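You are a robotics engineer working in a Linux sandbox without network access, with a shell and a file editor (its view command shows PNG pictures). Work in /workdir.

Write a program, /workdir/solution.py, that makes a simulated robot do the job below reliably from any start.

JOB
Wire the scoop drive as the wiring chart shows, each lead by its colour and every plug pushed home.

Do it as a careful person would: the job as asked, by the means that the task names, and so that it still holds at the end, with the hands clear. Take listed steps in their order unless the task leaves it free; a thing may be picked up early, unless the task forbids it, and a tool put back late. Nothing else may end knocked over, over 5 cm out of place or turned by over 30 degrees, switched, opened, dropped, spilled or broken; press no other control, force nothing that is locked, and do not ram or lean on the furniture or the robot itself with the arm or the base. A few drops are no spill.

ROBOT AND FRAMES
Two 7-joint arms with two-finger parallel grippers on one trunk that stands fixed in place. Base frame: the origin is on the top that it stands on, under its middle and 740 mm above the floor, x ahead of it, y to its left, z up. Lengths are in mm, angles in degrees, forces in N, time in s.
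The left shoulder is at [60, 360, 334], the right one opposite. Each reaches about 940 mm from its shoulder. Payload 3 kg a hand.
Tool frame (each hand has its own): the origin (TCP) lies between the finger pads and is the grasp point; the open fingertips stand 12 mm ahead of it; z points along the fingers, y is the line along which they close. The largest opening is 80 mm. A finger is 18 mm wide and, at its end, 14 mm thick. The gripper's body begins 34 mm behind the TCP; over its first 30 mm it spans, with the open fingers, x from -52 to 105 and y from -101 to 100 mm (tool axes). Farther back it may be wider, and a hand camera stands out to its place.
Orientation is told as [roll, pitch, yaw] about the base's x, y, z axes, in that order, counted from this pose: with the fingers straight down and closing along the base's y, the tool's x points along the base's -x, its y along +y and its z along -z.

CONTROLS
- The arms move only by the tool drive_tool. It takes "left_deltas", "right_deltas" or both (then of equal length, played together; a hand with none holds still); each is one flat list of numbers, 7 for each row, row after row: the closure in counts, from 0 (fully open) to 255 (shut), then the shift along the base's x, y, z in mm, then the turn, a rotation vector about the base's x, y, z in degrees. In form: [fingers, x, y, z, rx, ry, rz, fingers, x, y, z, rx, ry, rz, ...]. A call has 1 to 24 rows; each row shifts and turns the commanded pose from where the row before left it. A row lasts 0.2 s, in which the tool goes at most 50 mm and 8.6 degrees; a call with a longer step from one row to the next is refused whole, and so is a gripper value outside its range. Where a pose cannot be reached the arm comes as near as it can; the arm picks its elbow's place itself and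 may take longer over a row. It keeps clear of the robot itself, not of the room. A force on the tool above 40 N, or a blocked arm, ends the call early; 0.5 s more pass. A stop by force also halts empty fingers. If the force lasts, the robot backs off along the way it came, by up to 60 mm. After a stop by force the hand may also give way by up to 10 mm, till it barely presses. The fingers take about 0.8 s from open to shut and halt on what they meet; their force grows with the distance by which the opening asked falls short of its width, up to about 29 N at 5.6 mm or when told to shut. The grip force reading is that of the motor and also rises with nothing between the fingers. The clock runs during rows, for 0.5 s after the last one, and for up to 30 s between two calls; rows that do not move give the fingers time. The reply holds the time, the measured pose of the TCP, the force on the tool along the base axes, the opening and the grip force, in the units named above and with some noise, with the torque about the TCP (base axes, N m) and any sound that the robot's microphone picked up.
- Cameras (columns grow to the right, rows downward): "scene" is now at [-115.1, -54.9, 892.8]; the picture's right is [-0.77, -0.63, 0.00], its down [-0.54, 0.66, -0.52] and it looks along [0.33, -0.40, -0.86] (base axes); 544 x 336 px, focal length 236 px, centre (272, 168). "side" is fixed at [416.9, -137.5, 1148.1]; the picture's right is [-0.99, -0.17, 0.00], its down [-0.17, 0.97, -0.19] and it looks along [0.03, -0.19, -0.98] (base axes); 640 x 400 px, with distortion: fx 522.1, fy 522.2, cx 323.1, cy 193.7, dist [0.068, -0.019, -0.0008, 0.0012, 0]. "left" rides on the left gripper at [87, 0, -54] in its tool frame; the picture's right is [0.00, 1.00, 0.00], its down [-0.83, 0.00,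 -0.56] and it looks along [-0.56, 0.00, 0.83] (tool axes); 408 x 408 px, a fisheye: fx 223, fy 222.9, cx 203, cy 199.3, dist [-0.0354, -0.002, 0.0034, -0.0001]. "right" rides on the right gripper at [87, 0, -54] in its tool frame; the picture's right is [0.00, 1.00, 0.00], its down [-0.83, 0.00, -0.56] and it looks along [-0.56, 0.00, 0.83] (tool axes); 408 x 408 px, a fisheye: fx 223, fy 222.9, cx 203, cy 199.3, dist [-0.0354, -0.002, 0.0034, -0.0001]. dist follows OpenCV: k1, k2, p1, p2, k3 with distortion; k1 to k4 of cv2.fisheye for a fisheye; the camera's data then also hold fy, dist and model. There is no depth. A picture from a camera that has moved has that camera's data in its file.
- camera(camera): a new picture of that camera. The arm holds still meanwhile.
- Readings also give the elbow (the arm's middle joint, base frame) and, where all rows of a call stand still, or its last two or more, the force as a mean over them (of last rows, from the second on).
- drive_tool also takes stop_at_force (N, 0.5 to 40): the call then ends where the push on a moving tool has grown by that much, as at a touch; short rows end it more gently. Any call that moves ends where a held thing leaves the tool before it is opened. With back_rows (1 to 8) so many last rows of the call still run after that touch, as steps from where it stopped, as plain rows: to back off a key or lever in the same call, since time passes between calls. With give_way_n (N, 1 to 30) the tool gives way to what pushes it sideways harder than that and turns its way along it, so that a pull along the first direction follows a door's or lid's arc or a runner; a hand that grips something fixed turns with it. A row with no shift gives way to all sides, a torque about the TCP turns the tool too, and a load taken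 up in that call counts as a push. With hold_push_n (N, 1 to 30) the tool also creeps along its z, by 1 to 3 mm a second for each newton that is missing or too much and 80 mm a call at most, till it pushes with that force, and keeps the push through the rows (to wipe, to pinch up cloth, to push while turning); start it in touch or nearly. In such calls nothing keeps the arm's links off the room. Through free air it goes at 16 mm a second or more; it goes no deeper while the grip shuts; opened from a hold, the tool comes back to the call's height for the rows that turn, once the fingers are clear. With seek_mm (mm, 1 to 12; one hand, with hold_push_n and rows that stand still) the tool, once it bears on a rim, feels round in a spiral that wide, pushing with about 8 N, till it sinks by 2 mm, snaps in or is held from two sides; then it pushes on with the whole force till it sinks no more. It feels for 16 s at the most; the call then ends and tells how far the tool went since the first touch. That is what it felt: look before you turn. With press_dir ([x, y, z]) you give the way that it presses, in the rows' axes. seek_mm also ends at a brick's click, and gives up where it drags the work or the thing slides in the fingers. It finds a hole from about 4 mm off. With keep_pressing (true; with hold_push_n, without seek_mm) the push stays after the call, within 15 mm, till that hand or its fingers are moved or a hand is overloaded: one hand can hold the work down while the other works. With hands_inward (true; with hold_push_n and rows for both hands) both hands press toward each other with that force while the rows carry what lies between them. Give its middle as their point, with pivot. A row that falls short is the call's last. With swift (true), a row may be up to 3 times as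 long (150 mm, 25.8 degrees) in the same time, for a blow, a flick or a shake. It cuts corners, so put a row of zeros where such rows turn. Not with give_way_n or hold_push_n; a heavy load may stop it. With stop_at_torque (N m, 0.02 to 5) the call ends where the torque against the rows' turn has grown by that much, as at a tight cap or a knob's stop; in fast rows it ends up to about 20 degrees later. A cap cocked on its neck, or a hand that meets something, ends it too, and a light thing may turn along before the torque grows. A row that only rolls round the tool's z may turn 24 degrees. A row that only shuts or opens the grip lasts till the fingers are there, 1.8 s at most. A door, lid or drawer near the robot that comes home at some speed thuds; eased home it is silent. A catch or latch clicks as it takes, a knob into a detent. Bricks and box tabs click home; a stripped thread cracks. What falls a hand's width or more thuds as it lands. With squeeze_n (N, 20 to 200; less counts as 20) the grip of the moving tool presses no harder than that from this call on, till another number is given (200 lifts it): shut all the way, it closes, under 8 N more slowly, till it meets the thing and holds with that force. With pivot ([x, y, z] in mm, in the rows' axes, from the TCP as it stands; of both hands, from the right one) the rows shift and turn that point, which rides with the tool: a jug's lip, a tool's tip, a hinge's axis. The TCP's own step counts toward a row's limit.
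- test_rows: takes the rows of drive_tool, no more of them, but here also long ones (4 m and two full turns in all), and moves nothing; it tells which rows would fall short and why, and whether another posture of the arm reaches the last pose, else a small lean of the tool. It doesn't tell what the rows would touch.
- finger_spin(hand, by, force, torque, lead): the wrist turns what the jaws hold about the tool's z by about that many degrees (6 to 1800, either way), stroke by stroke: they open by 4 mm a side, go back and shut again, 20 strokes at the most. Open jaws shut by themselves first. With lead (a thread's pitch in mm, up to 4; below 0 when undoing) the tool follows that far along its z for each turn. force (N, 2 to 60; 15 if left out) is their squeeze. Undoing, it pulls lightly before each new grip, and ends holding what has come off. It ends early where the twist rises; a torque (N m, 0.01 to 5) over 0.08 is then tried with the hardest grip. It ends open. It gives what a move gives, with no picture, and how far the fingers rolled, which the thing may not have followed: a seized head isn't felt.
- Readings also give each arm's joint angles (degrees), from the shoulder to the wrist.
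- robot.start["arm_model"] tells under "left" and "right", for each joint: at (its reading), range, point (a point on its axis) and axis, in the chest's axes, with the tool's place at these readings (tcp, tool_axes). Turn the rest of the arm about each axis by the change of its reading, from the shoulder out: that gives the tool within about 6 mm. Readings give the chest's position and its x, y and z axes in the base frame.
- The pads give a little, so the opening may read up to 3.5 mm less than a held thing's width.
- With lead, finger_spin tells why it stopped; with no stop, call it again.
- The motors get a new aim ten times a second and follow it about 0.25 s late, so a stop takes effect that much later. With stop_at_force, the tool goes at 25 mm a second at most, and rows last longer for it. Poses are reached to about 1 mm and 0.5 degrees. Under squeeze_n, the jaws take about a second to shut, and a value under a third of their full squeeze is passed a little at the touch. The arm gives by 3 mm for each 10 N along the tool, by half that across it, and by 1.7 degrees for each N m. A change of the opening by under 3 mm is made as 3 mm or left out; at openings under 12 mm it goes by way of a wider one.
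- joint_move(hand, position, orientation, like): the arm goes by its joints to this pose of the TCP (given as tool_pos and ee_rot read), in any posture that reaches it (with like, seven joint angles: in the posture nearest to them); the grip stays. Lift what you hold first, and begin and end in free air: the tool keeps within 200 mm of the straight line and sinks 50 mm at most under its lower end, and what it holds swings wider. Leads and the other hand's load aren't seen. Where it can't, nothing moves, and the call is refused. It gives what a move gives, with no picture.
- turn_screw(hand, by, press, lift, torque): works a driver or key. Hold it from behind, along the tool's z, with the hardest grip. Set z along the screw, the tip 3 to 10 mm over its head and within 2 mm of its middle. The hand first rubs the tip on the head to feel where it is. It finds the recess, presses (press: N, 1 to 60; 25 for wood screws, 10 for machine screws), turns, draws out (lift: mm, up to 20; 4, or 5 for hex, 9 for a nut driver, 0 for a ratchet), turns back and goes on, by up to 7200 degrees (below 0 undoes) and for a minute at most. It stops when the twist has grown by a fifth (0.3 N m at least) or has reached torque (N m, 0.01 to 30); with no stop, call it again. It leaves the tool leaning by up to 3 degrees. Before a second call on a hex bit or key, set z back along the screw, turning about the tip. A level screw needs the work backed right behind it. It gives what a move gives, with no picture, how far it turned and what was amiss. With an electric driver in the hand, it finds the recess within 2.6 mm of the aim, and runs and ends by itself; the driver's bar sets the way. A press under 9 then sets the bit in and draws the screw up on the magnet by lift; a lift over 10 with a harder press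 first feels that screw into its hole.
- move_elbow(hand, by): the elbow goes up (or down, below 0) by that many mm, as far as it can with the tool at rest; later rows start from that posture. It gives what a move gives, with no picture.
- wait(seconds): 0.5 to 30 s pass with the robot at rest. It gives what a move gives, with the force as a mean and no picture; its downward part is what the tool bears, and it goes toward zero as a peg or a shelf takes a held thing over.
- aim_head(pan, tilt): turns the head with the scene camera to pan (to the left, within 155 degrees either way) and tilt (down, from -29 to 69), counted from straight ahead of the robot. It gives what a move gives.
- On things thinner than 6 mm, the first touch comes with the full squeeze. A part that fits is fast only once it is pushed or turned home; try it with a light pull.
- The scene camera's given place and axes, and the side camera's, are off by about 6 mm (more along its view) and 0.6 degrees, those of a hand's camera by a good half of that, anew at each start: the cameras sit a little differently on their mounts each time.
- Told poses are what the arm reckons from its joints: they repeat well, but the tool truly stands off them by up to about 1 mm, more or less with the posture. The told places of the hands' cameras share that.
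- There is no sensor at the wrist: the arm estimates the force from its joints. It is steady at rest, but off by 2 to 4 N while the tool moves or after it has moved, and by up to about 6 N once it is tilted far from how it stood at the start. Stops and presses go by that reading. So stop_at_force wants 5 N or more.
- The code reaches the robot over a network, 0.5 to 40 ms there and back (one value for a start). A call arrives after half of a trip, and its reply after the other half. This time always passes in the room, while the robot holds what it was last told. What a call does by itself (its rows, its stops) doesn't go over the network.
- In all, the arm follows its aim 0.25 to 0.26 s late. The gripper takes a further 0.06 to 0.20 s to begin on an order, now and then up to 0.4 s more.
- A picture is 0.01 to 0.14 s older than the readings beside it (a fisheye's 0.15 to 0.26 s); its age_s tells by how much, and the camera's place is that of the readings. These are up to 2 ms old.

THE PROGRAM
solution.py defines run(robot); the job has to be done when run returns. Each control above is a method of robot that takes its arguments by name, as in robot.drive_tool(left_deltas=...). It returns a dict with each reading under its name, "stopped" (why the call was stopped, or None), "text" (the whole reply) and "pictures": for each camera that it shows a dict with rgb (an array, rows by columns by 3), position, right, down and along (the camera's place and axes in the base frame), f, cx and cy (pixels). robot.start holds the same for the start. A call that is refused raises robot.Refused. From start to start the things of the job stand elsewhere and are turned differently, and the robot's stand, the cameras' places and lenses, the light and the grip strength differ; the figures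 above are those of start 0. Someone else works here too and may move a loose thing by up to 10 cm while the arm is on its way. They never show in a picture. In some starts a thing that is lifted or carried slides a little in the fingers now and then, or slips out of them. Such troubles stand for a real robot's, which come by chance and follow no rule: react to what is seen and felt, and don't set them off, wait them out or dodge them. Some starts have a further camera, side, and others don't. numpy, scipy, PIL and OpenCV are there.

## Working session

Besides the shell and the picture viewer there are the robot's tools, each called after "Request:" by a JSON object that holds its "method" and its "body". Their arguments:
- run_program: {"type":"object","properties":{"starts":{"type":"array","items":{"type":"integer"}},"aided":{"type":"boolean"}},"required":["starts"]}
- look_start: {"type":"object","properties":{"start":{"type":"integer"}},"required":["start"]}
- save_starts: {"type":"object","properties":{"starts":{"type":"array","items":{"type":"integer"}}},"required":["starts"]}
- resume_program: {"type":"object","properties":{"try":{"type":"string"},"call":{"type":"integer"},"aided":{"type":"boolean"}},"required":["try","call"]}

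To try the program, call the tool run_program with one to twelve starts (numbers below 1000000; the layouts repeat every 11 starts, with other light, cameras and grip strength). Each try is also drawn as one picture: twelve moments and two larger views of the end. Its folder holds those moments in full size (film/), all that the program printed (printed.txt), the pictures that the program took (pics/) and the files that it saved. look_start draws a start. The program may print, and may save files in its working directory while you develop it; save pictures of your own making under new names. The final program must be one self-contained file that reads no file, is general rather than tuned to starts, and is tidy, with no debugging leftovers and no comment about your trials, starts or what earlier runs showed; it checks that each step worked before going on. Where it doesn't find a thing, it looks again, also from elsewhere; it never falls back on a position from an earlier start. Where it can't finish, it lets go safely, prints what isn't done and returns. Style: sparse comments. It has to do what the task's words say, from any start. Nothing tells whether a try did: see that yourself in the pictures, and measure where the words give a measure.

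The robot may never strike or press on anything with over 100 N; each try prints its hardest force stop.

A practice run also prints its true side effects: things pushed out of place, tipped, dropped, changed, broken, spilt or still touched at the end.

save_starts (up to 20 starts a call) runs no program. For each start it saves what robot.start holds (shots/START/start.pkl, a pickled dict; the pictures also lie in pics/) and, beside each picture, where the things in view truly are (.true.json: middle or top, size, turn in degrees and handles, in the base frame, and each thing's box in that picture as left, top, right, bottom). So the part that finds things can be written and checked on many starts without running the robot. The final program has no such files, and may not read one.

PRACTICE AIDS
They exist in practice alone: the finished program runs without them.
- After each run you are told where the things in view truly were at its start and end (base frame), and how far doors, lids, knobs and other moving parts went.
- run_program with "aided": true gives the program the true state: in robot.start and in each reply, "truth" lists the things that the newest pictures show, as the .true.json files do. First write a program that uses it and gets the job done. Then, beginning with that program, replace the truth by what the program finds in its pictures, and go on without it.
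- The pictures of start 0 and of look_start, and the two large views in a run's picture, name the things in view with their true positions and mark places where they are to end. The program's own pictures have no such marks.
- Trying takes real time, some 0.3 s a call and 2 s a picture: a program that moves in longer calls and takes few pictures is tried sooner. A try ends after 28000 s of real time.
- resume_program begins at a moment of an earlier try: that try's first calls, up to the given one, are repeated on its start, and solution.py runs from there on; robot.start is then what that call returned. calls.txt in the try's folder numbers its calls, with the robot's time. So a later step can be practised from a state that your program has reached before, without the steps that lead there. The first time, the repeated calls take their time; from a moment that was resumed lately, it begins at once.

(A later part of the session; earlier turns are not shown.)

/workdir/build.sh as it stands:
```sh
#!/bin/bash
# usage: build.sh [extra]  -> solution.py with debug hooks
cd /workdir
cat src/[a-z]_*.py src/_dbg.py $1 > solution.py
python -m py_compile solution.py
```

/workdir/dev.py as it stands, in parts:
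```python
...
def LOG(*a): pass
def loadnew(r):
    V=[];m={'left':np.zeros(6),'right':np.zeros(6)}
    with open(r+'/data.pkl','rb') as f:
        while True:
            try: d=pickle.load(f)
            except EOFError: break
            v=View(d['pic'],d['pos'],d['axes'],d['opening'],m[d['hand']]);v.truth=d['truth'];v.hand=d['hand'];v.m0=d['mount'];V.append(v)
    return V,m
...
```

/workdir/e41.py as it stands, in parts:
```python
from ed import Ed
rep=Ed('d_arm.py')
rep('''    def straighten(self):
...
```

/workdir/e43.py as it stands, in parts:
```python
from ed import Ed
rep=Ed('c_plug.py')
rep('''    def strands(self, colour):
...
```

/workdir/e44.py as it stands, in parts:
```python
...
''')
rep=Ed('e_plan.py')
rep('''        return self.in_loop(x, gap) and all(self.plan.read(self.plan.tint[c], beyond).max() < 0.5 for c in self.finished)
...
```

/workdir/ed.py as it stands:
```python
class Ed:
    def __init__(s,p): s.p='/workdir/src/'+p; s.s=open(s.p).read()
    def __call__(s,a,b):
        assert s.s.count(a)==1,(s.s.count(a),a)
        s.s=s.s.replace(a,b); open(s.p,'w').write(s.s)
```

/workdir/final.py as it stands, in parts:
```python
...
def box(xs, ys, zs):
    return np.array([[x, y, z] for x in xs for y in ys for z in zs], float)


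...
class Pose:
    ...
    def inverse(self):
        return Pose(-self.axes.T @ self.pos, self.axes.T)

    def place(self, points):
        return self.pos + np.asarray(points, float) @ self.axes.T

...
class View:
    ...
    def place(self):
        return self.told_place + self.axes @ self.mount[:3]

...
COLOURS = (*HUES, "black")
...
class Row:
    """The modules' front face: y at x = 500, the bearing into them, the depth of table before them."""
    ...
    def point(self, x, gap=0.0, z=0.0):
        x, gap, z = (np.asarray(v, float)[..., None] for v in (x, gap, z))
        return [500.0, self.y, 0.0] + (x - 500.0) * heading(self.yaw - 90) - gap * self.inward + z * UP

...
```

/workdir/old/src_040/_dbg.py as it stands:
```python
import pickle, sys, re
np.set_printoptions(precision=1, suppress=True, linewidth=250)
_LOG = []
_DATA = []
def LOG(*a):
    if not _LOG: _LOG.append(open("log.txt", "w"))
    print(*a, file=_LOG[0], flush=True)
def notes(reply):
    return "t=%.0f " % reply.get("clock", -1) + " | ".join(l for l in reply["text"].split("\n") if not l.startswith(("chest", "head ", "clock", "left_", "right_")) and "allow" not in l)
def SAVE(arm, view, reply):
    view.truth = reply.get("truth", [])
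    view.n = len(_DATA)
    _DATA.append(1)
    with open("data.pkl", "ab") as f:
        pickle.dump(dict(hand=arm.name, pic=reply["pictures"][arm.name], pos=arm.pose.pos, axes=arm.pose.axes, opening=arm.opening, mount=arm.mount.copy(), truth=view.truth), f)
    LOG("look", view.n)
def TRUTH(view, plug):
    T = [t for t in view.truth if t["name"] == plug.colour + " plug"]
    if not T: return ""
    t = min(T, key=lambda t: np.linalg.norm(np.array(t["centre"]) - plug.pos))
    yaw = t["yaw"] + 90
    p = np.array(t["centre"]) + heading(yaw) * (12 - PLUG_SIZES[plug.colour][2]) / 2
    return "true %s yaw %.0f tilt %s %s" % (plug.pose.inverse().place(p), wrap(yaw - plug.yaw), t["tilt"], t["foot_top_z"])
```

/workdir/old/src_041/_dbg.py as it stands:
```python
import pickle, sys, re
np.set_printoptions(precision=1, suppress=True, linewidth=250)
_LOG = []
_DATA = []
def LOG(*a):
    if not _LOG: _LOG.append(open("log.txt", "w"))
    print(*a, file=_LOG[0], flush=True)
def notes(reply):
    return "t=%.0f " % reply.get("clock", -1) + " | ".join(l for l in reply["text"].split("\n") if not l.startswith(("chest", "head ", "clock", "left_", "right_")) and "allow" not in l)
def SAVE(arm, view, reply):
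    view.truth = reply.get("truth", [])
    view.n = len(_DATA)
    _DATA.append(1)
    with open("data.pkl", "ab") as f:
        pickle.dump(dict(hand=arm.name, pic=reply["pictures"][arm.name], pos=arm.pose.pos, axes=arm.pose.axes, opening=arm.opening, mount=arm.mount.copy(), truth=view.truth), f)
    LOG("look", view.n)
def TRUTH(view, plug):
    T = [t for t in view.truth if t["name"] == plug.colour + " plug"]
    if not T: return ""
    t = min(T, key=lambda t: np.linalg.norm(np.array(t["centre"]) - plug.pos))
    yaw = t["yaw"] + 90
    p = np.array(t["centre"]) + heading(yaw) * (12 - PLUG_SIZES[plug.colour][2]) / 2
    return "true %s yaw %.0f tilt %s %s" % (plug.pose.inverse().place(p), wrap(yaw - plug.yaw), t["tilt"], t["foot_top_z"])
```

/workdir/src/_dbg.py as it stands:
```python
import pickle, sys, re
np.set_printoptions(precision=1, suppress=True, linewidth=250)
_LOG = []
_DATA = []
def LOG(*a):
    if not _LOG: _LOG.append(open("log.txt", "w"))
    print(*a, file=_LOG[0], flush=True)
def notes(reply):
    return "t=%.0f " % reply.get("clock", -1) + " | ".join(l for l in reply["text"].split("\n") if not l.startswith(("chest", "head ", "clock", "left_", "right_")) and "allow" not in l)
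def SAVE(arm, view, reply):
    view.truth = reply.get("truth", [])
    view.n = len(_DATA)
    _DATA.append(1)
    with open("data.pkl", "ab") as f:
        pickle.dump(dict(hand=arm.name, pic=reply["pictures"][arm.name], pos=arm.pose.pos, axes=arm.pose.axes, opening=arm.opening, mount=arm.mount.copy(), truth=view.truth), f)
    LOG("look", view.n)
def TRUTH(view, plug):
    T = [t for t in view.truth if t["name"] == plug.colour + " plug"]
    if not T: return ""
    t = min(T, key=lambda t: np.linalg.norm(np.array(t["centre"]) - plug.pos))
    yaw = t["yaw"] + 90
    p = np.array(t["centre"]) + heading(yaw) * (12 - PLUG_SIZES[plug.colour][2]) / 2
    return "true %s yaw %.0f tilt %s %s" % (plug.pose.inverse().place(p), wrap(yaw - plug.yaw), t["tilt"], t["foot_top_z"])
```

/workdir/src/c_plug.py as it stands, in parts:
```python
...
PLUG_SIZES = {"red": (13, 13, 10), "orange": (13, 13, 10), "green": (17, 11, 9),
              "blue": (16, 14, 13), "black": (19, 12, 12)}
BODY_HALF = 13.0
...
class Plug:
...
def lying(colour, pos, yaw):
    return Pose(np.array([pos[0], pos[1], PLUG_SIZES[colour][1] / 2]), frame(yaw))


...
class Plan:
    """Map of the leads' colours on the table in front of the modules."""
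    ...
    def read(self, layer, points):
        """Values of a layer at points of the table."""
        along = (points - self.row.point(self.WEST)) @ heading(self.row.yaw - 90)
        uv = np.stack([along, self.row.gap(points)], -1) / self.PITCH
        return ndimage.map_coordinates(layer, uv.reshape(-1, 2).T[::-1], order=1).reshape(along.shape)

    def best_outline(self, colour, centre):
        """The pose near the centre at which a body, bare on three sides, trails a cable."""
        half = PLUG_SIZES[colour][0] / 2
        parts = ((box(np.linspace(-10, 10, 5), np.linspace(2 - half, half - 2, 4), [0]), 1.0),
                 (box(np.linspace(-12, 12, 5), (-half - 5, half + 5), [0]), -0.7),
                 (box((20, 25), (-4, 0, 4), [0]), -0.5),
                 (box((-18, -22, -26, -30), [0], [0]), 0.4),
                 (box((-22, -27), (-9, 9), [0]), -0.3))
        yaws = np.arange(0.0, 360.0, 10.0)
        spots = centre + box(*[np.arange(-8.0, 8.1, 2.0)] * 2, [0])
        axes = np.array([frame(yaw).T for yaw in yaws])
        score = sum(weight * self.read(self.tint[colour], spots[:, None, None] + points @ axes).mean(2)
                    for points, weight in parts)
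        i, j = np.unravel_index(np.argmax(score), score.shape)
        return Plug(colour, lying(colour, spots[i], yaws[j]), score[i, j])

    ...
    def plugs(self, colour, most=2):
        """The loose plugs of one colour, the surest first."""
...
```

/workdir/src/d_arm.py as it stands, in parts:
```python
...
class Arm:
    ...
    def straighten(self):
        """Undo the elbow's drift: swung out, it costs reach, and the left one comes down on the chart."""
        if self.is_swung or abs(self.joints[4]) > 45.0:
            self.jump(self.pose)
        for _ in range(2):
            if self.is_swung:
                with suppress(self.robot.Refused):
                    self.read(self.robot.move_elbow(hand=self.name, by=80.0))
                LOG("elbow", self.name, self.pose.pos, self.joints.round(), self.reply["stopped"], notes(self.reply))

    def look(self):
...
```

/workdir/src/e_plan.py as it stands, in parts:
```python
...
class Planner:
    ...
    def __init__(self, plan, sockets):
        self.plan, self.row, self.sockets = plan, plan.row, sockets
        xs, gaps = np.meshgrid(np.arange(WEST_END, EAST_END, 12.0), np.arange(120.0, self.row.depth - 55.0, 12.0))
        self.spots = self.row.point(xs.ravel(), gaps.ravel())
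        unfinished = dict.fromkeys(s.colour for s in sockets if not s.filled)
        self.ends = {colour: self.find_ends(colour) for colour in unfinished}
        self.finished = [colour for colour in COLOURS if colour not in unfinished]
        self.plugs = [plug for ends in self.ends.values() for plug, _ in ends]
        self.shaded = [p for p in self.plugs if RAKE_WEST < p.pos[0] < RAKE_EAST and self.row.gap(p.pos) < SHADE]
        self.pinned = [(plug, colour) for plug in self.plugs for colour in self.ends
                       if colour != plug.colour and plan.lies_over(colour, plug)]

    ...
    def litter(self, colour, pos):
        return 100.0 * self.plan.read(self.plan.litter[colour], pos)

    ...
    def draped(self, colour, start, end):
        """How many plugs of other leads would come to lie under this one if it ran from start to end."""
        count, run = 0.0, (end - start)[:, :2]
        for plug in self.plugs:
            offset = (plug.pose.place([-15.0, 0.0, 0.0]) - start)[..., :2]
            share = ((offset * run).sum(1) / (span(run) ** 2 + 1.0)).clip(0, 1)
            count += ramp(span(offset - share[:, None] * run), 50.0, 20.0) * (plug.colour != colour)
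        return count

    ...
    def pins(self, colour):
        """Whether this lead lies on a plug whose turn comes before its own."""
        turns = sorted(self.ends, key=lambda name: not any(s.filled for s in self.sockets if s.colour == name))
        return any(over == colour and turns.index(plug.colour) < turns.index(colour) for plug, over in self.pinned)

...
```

View /workdir/v/l150.png

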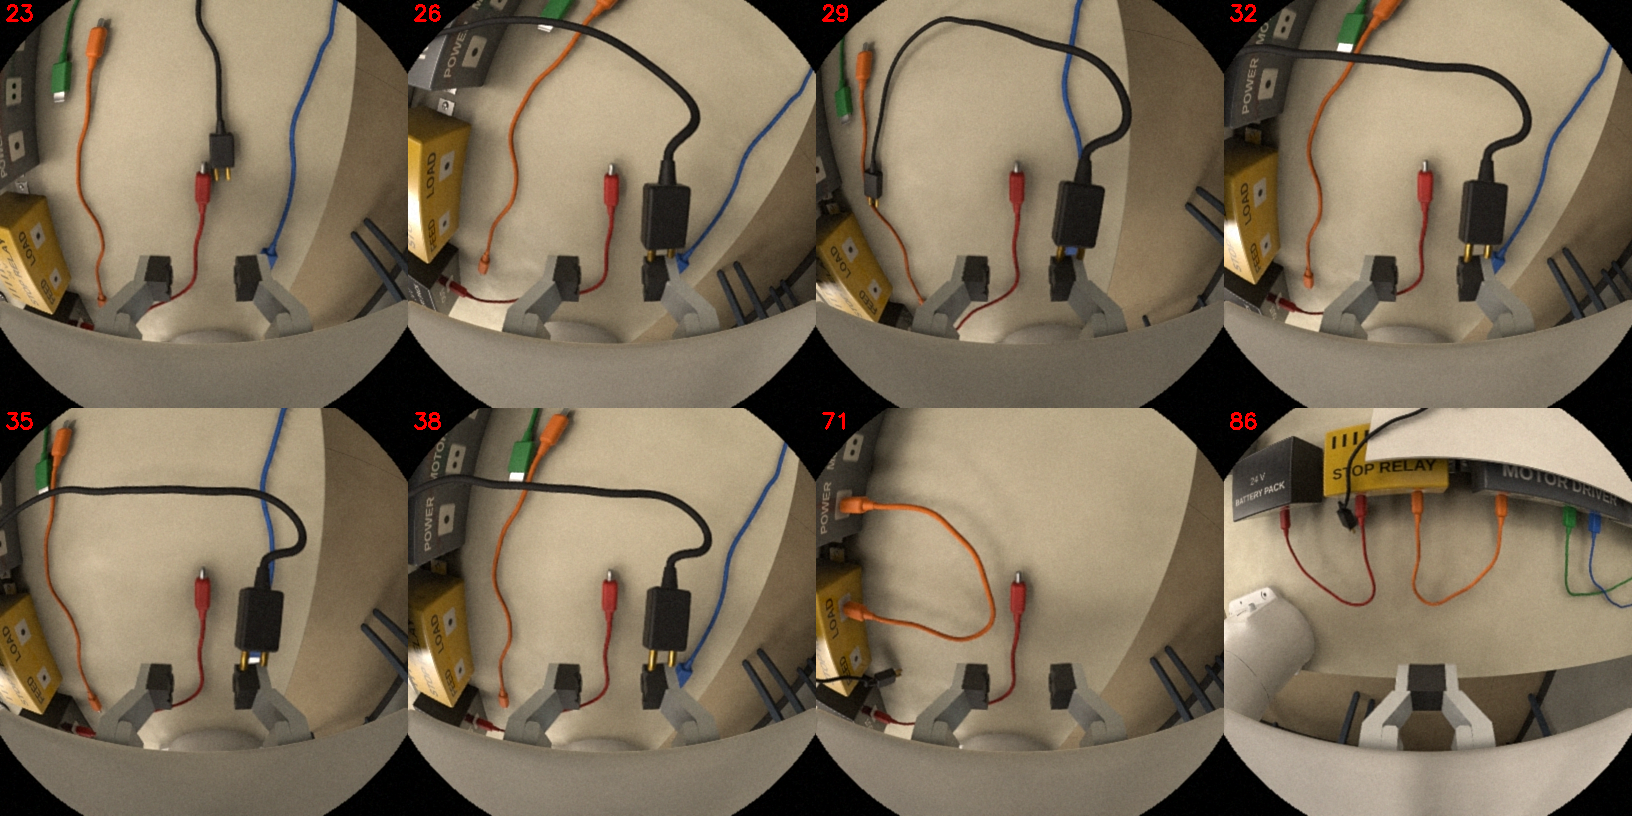

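View /workdir/v/l150b.png

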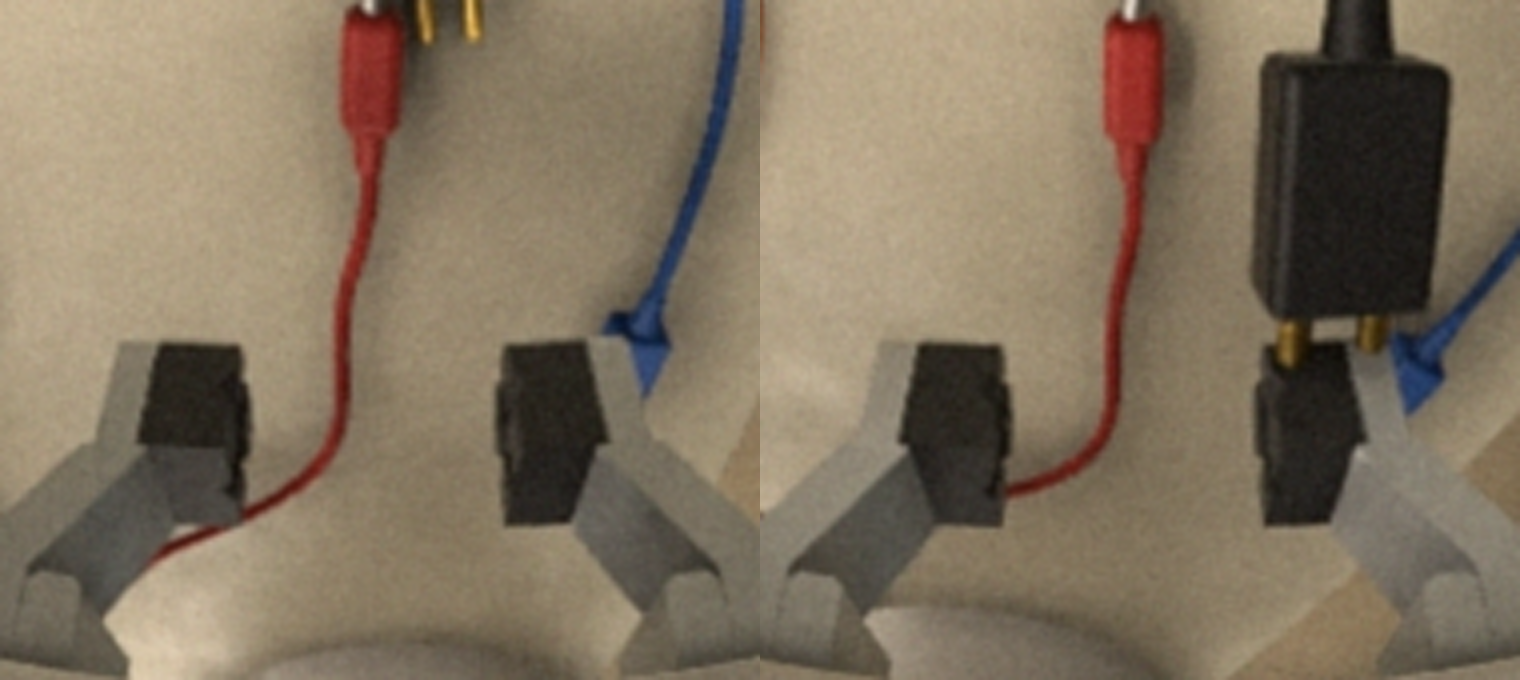

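```bash
cd /workdir; grep -h -B2 "^elbow" runs/04[12]_*/log.txt | grep -v "^refused\|^--" | cut -c1-140 | awk '/^elbow/{ if ($0 !~ /out of reach/ || $0 !~ /-2[56][0-9]\.[0-9]* +2[34]/) {print prev; print $0} } {prev=$0}' | head -50; grep -h "^elbow" runs/04[12]_*/log.txt | wc -l
```

```text
left 16 {} [ 322.1 -379.9  109.7] [0.3, 8.0, 155.8] 31.2 [1.5, -1.0, -1.0] [  52.   61.   32.   64.  -39.   58. -116.] None t=199 
elbow left [ 322.3 -380.2  110.1] [  64.   57.   11.   66.  -18.   54. -124.] None t=200 left hand out of reach, approached as far as the ar
elbow left [ 322.3 -380.2  110.1] [  64.   57.   11.   66.  -18.   54. -124.] None t=200 left hand out of reach, approached as far as the ar
elbow left [ 322.  -380.2  109.9] [  65.   57.   11.   66.  -18.   54. -124.] None t=201 left hand out of reach, approached as far as the ar
left 15 {} [ 300.  -309.   241.1] [-0.1, 10.2, -90.2] 80.0 [-0.7, 0.1, -2.1] [ 43.  50.  45.  68. -35.  85.  -4.] None t=127 
elbow left [ 299.9 -309.   240.9] [ 44.  50.  45.  68. -35.  85.  -4.] None t=128 left hand out of reach, approached as far as the arm can: 
elbow left [ 299.9 -309.   240.9] [ 44.  50.  45.  68. -35.  85.  -4.] None t=128 left hand out of reach, approached as far as the arm can: 
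elbow left [ 299.9 -309.   240.9] [ 44.  50.  45.  68. -35.  85.  -4.] None t=129 left hand out of reach, approached as far as the arm can: 
left 15 {} [ 300.  -309.4  240. ] [0.1, 10.0, -90.3] 21.2 [0.6, 1.0, 1.0] [ 44.  49.  44.  68. -34.  84.  -4.] None t=229 
elbow left [ 299.9 -309.2  240. ] [ 44.  49.  44.  69. -34.  84.  -4.] None t=230 left hand out of reach, approached as far as the arm can: 
elbow left [ 299.9 -309.2  240. ] [ 44.  49.  44.  69. -34.  84.  -4.] None t=230 left hand out of reach, approached as far as the arm can: 
elbow left [ 299.9 -309.2  240. ] [ 44.  49.  44.  69. -34.  84.  -4.] None t=230 left hand out of reach, approached as far as the arm can: 
left 17 {} [ 324.6 -380.5  109.8] [-0.1, 7.9, 152.2] 31.1 [0.1, 2.0, -0.1] [  51.   62.   34.   64.  -41.   59. -119.] None t=219 
elbow left [ 325.  -380.5  109.4] [  61.   58.   16.   65.  -23.   55. -126.] None t=220 left hand out of reach, approached as far as the ar
elbow left [ 325.  -380.5  109.4] [  61.   58.   16.   65.  -23.   55. -126.] None t=220 left hand out of reach, approached as far as the ar
elbow left [ 324.9 -380.5  109.5] [  61.   58.   16.   65.  -23.   55. -126.] None t=221 left hand out of reach, approached as far as the ar
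jump right [ 429.5 -320.2  240.2] [ 34. -18. -24. 149. -18.  60. -69.] None t=302 
elbow right [ 429.4 -320.2  240.1] [ 33. -18. -24. 149. -18.  60. -69.] None t=302 right hand out of reach, approached as far as the arm can
elbow right [ 429.4 -320.2  240.1] [ 33. -18. -24. 149. -18.  60. -69.] None t=302 right hand out of reach, approached as far as the arm can
elbow right [ 429.4 -320.2  240.1] [ 33. -18. -24. 149. -18.  60. -69.] None t=303 right hand out of reach, approached as far as the arm can
left 16 {} [ 332.6 -385.4  110.8] [0.1, 7.8, 156.9] 31.4 [-1.4, 1.7, -1.4] [  52.   64.   33.   59.  -40.   61. -116.] None t=239 
elbow left [ 333.  -385.3  111.2] [  66.   59.    8.   61.  -15.   56. -125.] None t=241 left hand out of reach, approached as far as the ar
jump right [ 391.1 -206.4  135.2] [-15.  -9.  42. 162.  32.  25. -91.] None t=507 
elbow right [ 391.1 -206.4  135.1] [-15.  -9.  42. 162.  32.  25. -91.] None t=508 right hand out of reach, approached as far as the arm can
elbow right [ 391.1 -206.4  135.1] [-15.  -9.  42. 162.  32.  25. -91.] None t=508 right hand out of reach, approached as far as the arm can
elbow right [ 391.1 -206.4  135.1] [-15.  -9.  42. 162.  32.  25. -91.] None t=509 right hand out of reach, approached as far as the arm can
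jump right [ 430.3 -319.3  240.1] [ 34. -18. -24. 149. -17.  60. -69.] None t=513 
elbow right [ 430.3 -319.3  240.2] [ 33. -18. -24. 149. -17.  60. -69.] None t=514 right hand out of reach, approached as far as the arm can
elbow right [ 430.3 -319.3  240.2] [ 33. -18. -24. 149. -17.  60. -69.] None t=514 right hand out of reach, approached as far as the arm can
elbow right [ 430.3 -319.4  240.2] [ 33. -18. -24. 149. -17.  60. -69.] None t=515 right hand out of reach, approached as far as the arm can
119
```

```bash
cd /workdir; cp -r src old/src_042; cat > e45.py <<'EOF'
from ed import Ed
rep=Ed('c_plug.py')
rep('''    def best_outline(self, colour, centre):
''','''    def add_nose(self, plug):
        """Noses are too thin or pale to show on the map, yet a fingertip can wedge between two pins."""
        width, _, nose = PLUG_SIZES[plug.colour]
        ahead, aside, _ = np.moveaxis(plug.pose.inverse().place(self.points), 2, 0)
        patch = (ahead > BODY_HALF) & (ahead < BODY_HALF + nose + 5.0) & (abs(aside) < width / 2 - 1.0)
        for colour in set(COLOURS) - {plug.colour}:
            self.obstacles[colour][patch] = 1.0

    def best_outline(self, colour, centre):
''')
rep=Ed('e_plan.py')
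rep('''        self.shaded = [p for p''','''        for plug in self.plugs:
            plan.add_nose(plug)
        self.shaded = [p for p''')
rep=Ed('d_arm.py')
rep('''        for _ in range(2):
            if self.is_swung:
                with suppress(self.robot.Refused):
                    self.read(self.robot.move_elbow(hand=self.name, by=80.0))
                LOG("elbow", self.name, self.pose.pos, self.joints.round(), self.reply["stopped"], notes(self.reply))
''','''        if self.is_swung:
            with suppress(self.robot.Refused):
                self.read(self.robot.move_elbow(hand=self.name, by=80.0))
            LOG("elbow", self.name, self.pose.pos, self.joints.round(), self.reply["stopped"], notes(self.reply))
''')
EOF
python e45.py; cat > rp.py <<'EOF'
# replay the planner on the surveys of finished runs: which chosen picks would now count as hemmed, and what followed them
from dev import *
import sys,re
from multiprocessing import Pool
def one(r):
    out=[]
    V=loadnew(r)[0]
    log=open(r+'/log.txt').read().split('\n')
    y=float(re.search(r'Row\(y=(?:np.float64\()?(-[\d.]+)',' '.join(log))[1])
    row=Row(y,90.,298.)
    M=[n for n,l in enumerate(log) if l.startswith('MOVE')]
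    for k,j in enumerate(M):
        m=re.match(r'MOVE (\w+) (\w+) \((-?\d+),(-?\d+),(-?\d+)\) (\w+)',log[j]);x,g,yaw=map(float,m.group(3,4,5))
        if m[1]=='rake': continue
        seg=log[j:(M+[len(log)])[k+1]]
        looks=[int(l.split()[1]) for l in log[:j] if l.startswith('look')][-2:]
        S=[V[n] for n in looks]
        for v in S: v.mount=v.m0
        P=Plan(S,row)
        plug=Plug(m[2],lying(m[2],row.point(x,g),yaw));back=55.*m[6].endswith('C')
        beside = (6.0 if back else PLUG_SIZES[plug.colour][0] / 2) + np.arange(3.0, 22.0, 3.0)
        fp = plug.pose.place(box(np.arange(-10.0, 9.0, 3.0) - back, [*beside, *-beside], [0]))
        a=P.read(P.obstacles[m[2]],fp).max()
        if P.read(P.litter[m[2]],fp).max()<.04: b=a
        else:
            for c in COLOURS:
                if c!=m[2]:
                    for p in P.plugs(c): P.add_nose(p)
            b=P.read(P.obstacles[m[2]],fp).max()
        sb=[s[8:40] for s in seg if s.startswith('SETBACK')]
        if b>.8 or a>.3 or any('way' in s or 'close' in s for s in sb): out.append('%s %d %s %.1f %.1f %s'%(r[5:],k,log[j][5:50],a,b,sb))
    return out
if __name__=='__main__':
    for o in Pool(6).imap(one,sys.argv[1:]):
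        for l in o: print(l)
EOF
nproc; time python rp.py runs/04[012]_*
```

```text
2
Still running in the background as job /tmp/bash_jobs.1000/7f6709e5323b (pid 10231).
```

```bash
cat /tmp/bash_jobs.1000/7f6709e5323b/stdout /tmp/bash_jobs.1000/7f6709e5323b/stderr
```

```text
2
040_start122 5 insert red (408,169,4) right s301 via (408,16 0.4 0.4 []
040_start122 9 insert orange (297,125,168) right s367 via (2 0.0 0.0 ["something is in the fingers' way"]
040_start123 5 insert red (364,153,14) leftR s252 via (364,1 0.0 1.0 []
040_start123 8 insert orange (566,171,170) right s318 via (5 0.4 0.4 []
040_start124 1 relocate red (562,144,-1) right s252 via (600 0.7 0.7 []
040_start134 4 insert red (364,150,15) leftR s252 via (364,1 0.0 1.0 []
041_start133 4 relocate red (407,174,0) rightRC s303 via (42 0.0 1.0 ["something is in the fingers' way"]
041_start133 5 insert red (407,173,2) right s303 via (407,17 0.8 0.8 []
041_start133 8 insert orange (297,124,-171) right s369 via ( 0.0 0.0 ['the fingers did not close on the']
041_start138 6 insert red (351,146,13) leftR s252 via (351,1 0.6 0.6 []
041_start139 3 insert red (371,161,12) leftR s252 via (371,1 0.0 1.0 []
041_start140 3 insert orange (543,179,-9) right s415 via (54 0.8 0.8 ["something is in the fingers' way"]
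041_start140 4 relocate orange (542,179,-11) rightC s415 via 0.4 1.0 ["something is in the fingers' way"]
041_start140 5 insert orange (543,179,-12) right s415 via (5 0.5 0.5 ["something is in the fingers' way"]
041_start140 6 insert orange (541,179,-12) right s415 via (5 0.8 0.8 ["something is in the fingers' way"]
041_start140 7 relocate orange (540,179,-13) rightR s415 via 0.7 0.7 []
041_start140 9 relocate red (512,154,-49) right s252 via (77 0.0 1.0 []
041_start140 10 relocate black (521,110,179) right s466 via ( 0.4 0.4 []
041_start142 6 insert red (353,193,-16) leftR s252 via (353, 1.0 1.0 ["something is in the fingers' way"]
041_start143 1 relocate red (299,117,-7) rightR s252 via (62 0.4 0.4 []
041_start144 5 insert red (408,172,2) right s302 via (408,17 0.7 0.7 []
041_start145 6 relocate orange (454,122,-13) right s416 via  0.3 0.3 []
042_start146 1 relocate red (559,144,-1) right s252 via (600 0.5 0.5 []
042_start148 7 insert orange (565,175,-15) right s416 via (5 0.4 0.4 []
042_start150 3 insert red (374,169,5) leftR s253 via (374,16 0.0 1.0 ['the arm fell short [ 249.3 -203.']
042_start151 9 relocate orange (542,178,-8) rightC s415 via  0.0 1.0 []
042_start153 5 relocate red (367,164,-3) rightR s251 via (33 0.5 0.5 []
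042_start155 4 insert red (406,170,4) right s301 via (406,17 0.5 0.5 []
042_start162 5 insert red (376,125,6) leftR s252 via (376,12 0.5 0.5 []
042_start162 6 insert orange (567,137,179) right s318 via (3 0.0 1.0 []
042_start166 4 relocate red (404,173,3) rightRC s302 via (42 0.0 1.0 ["something is in the fingers' way"]
042_start177 4 insert red (411,172,6) right s302 via (411,17 0.6 0.6 ["something is in the fingers' way"]
042_start177 5 insert red (409,172,1) right s302 via (409,17 0.3 0.3 []

real	13m15.178s
user	24m50.152s
sys	0m16.391s
```

```bash
cd /workdir; ./build.sh; ./tidy.sh
```

```text
unused def relocate
unused def rake
1594 lines; long: [] []
```

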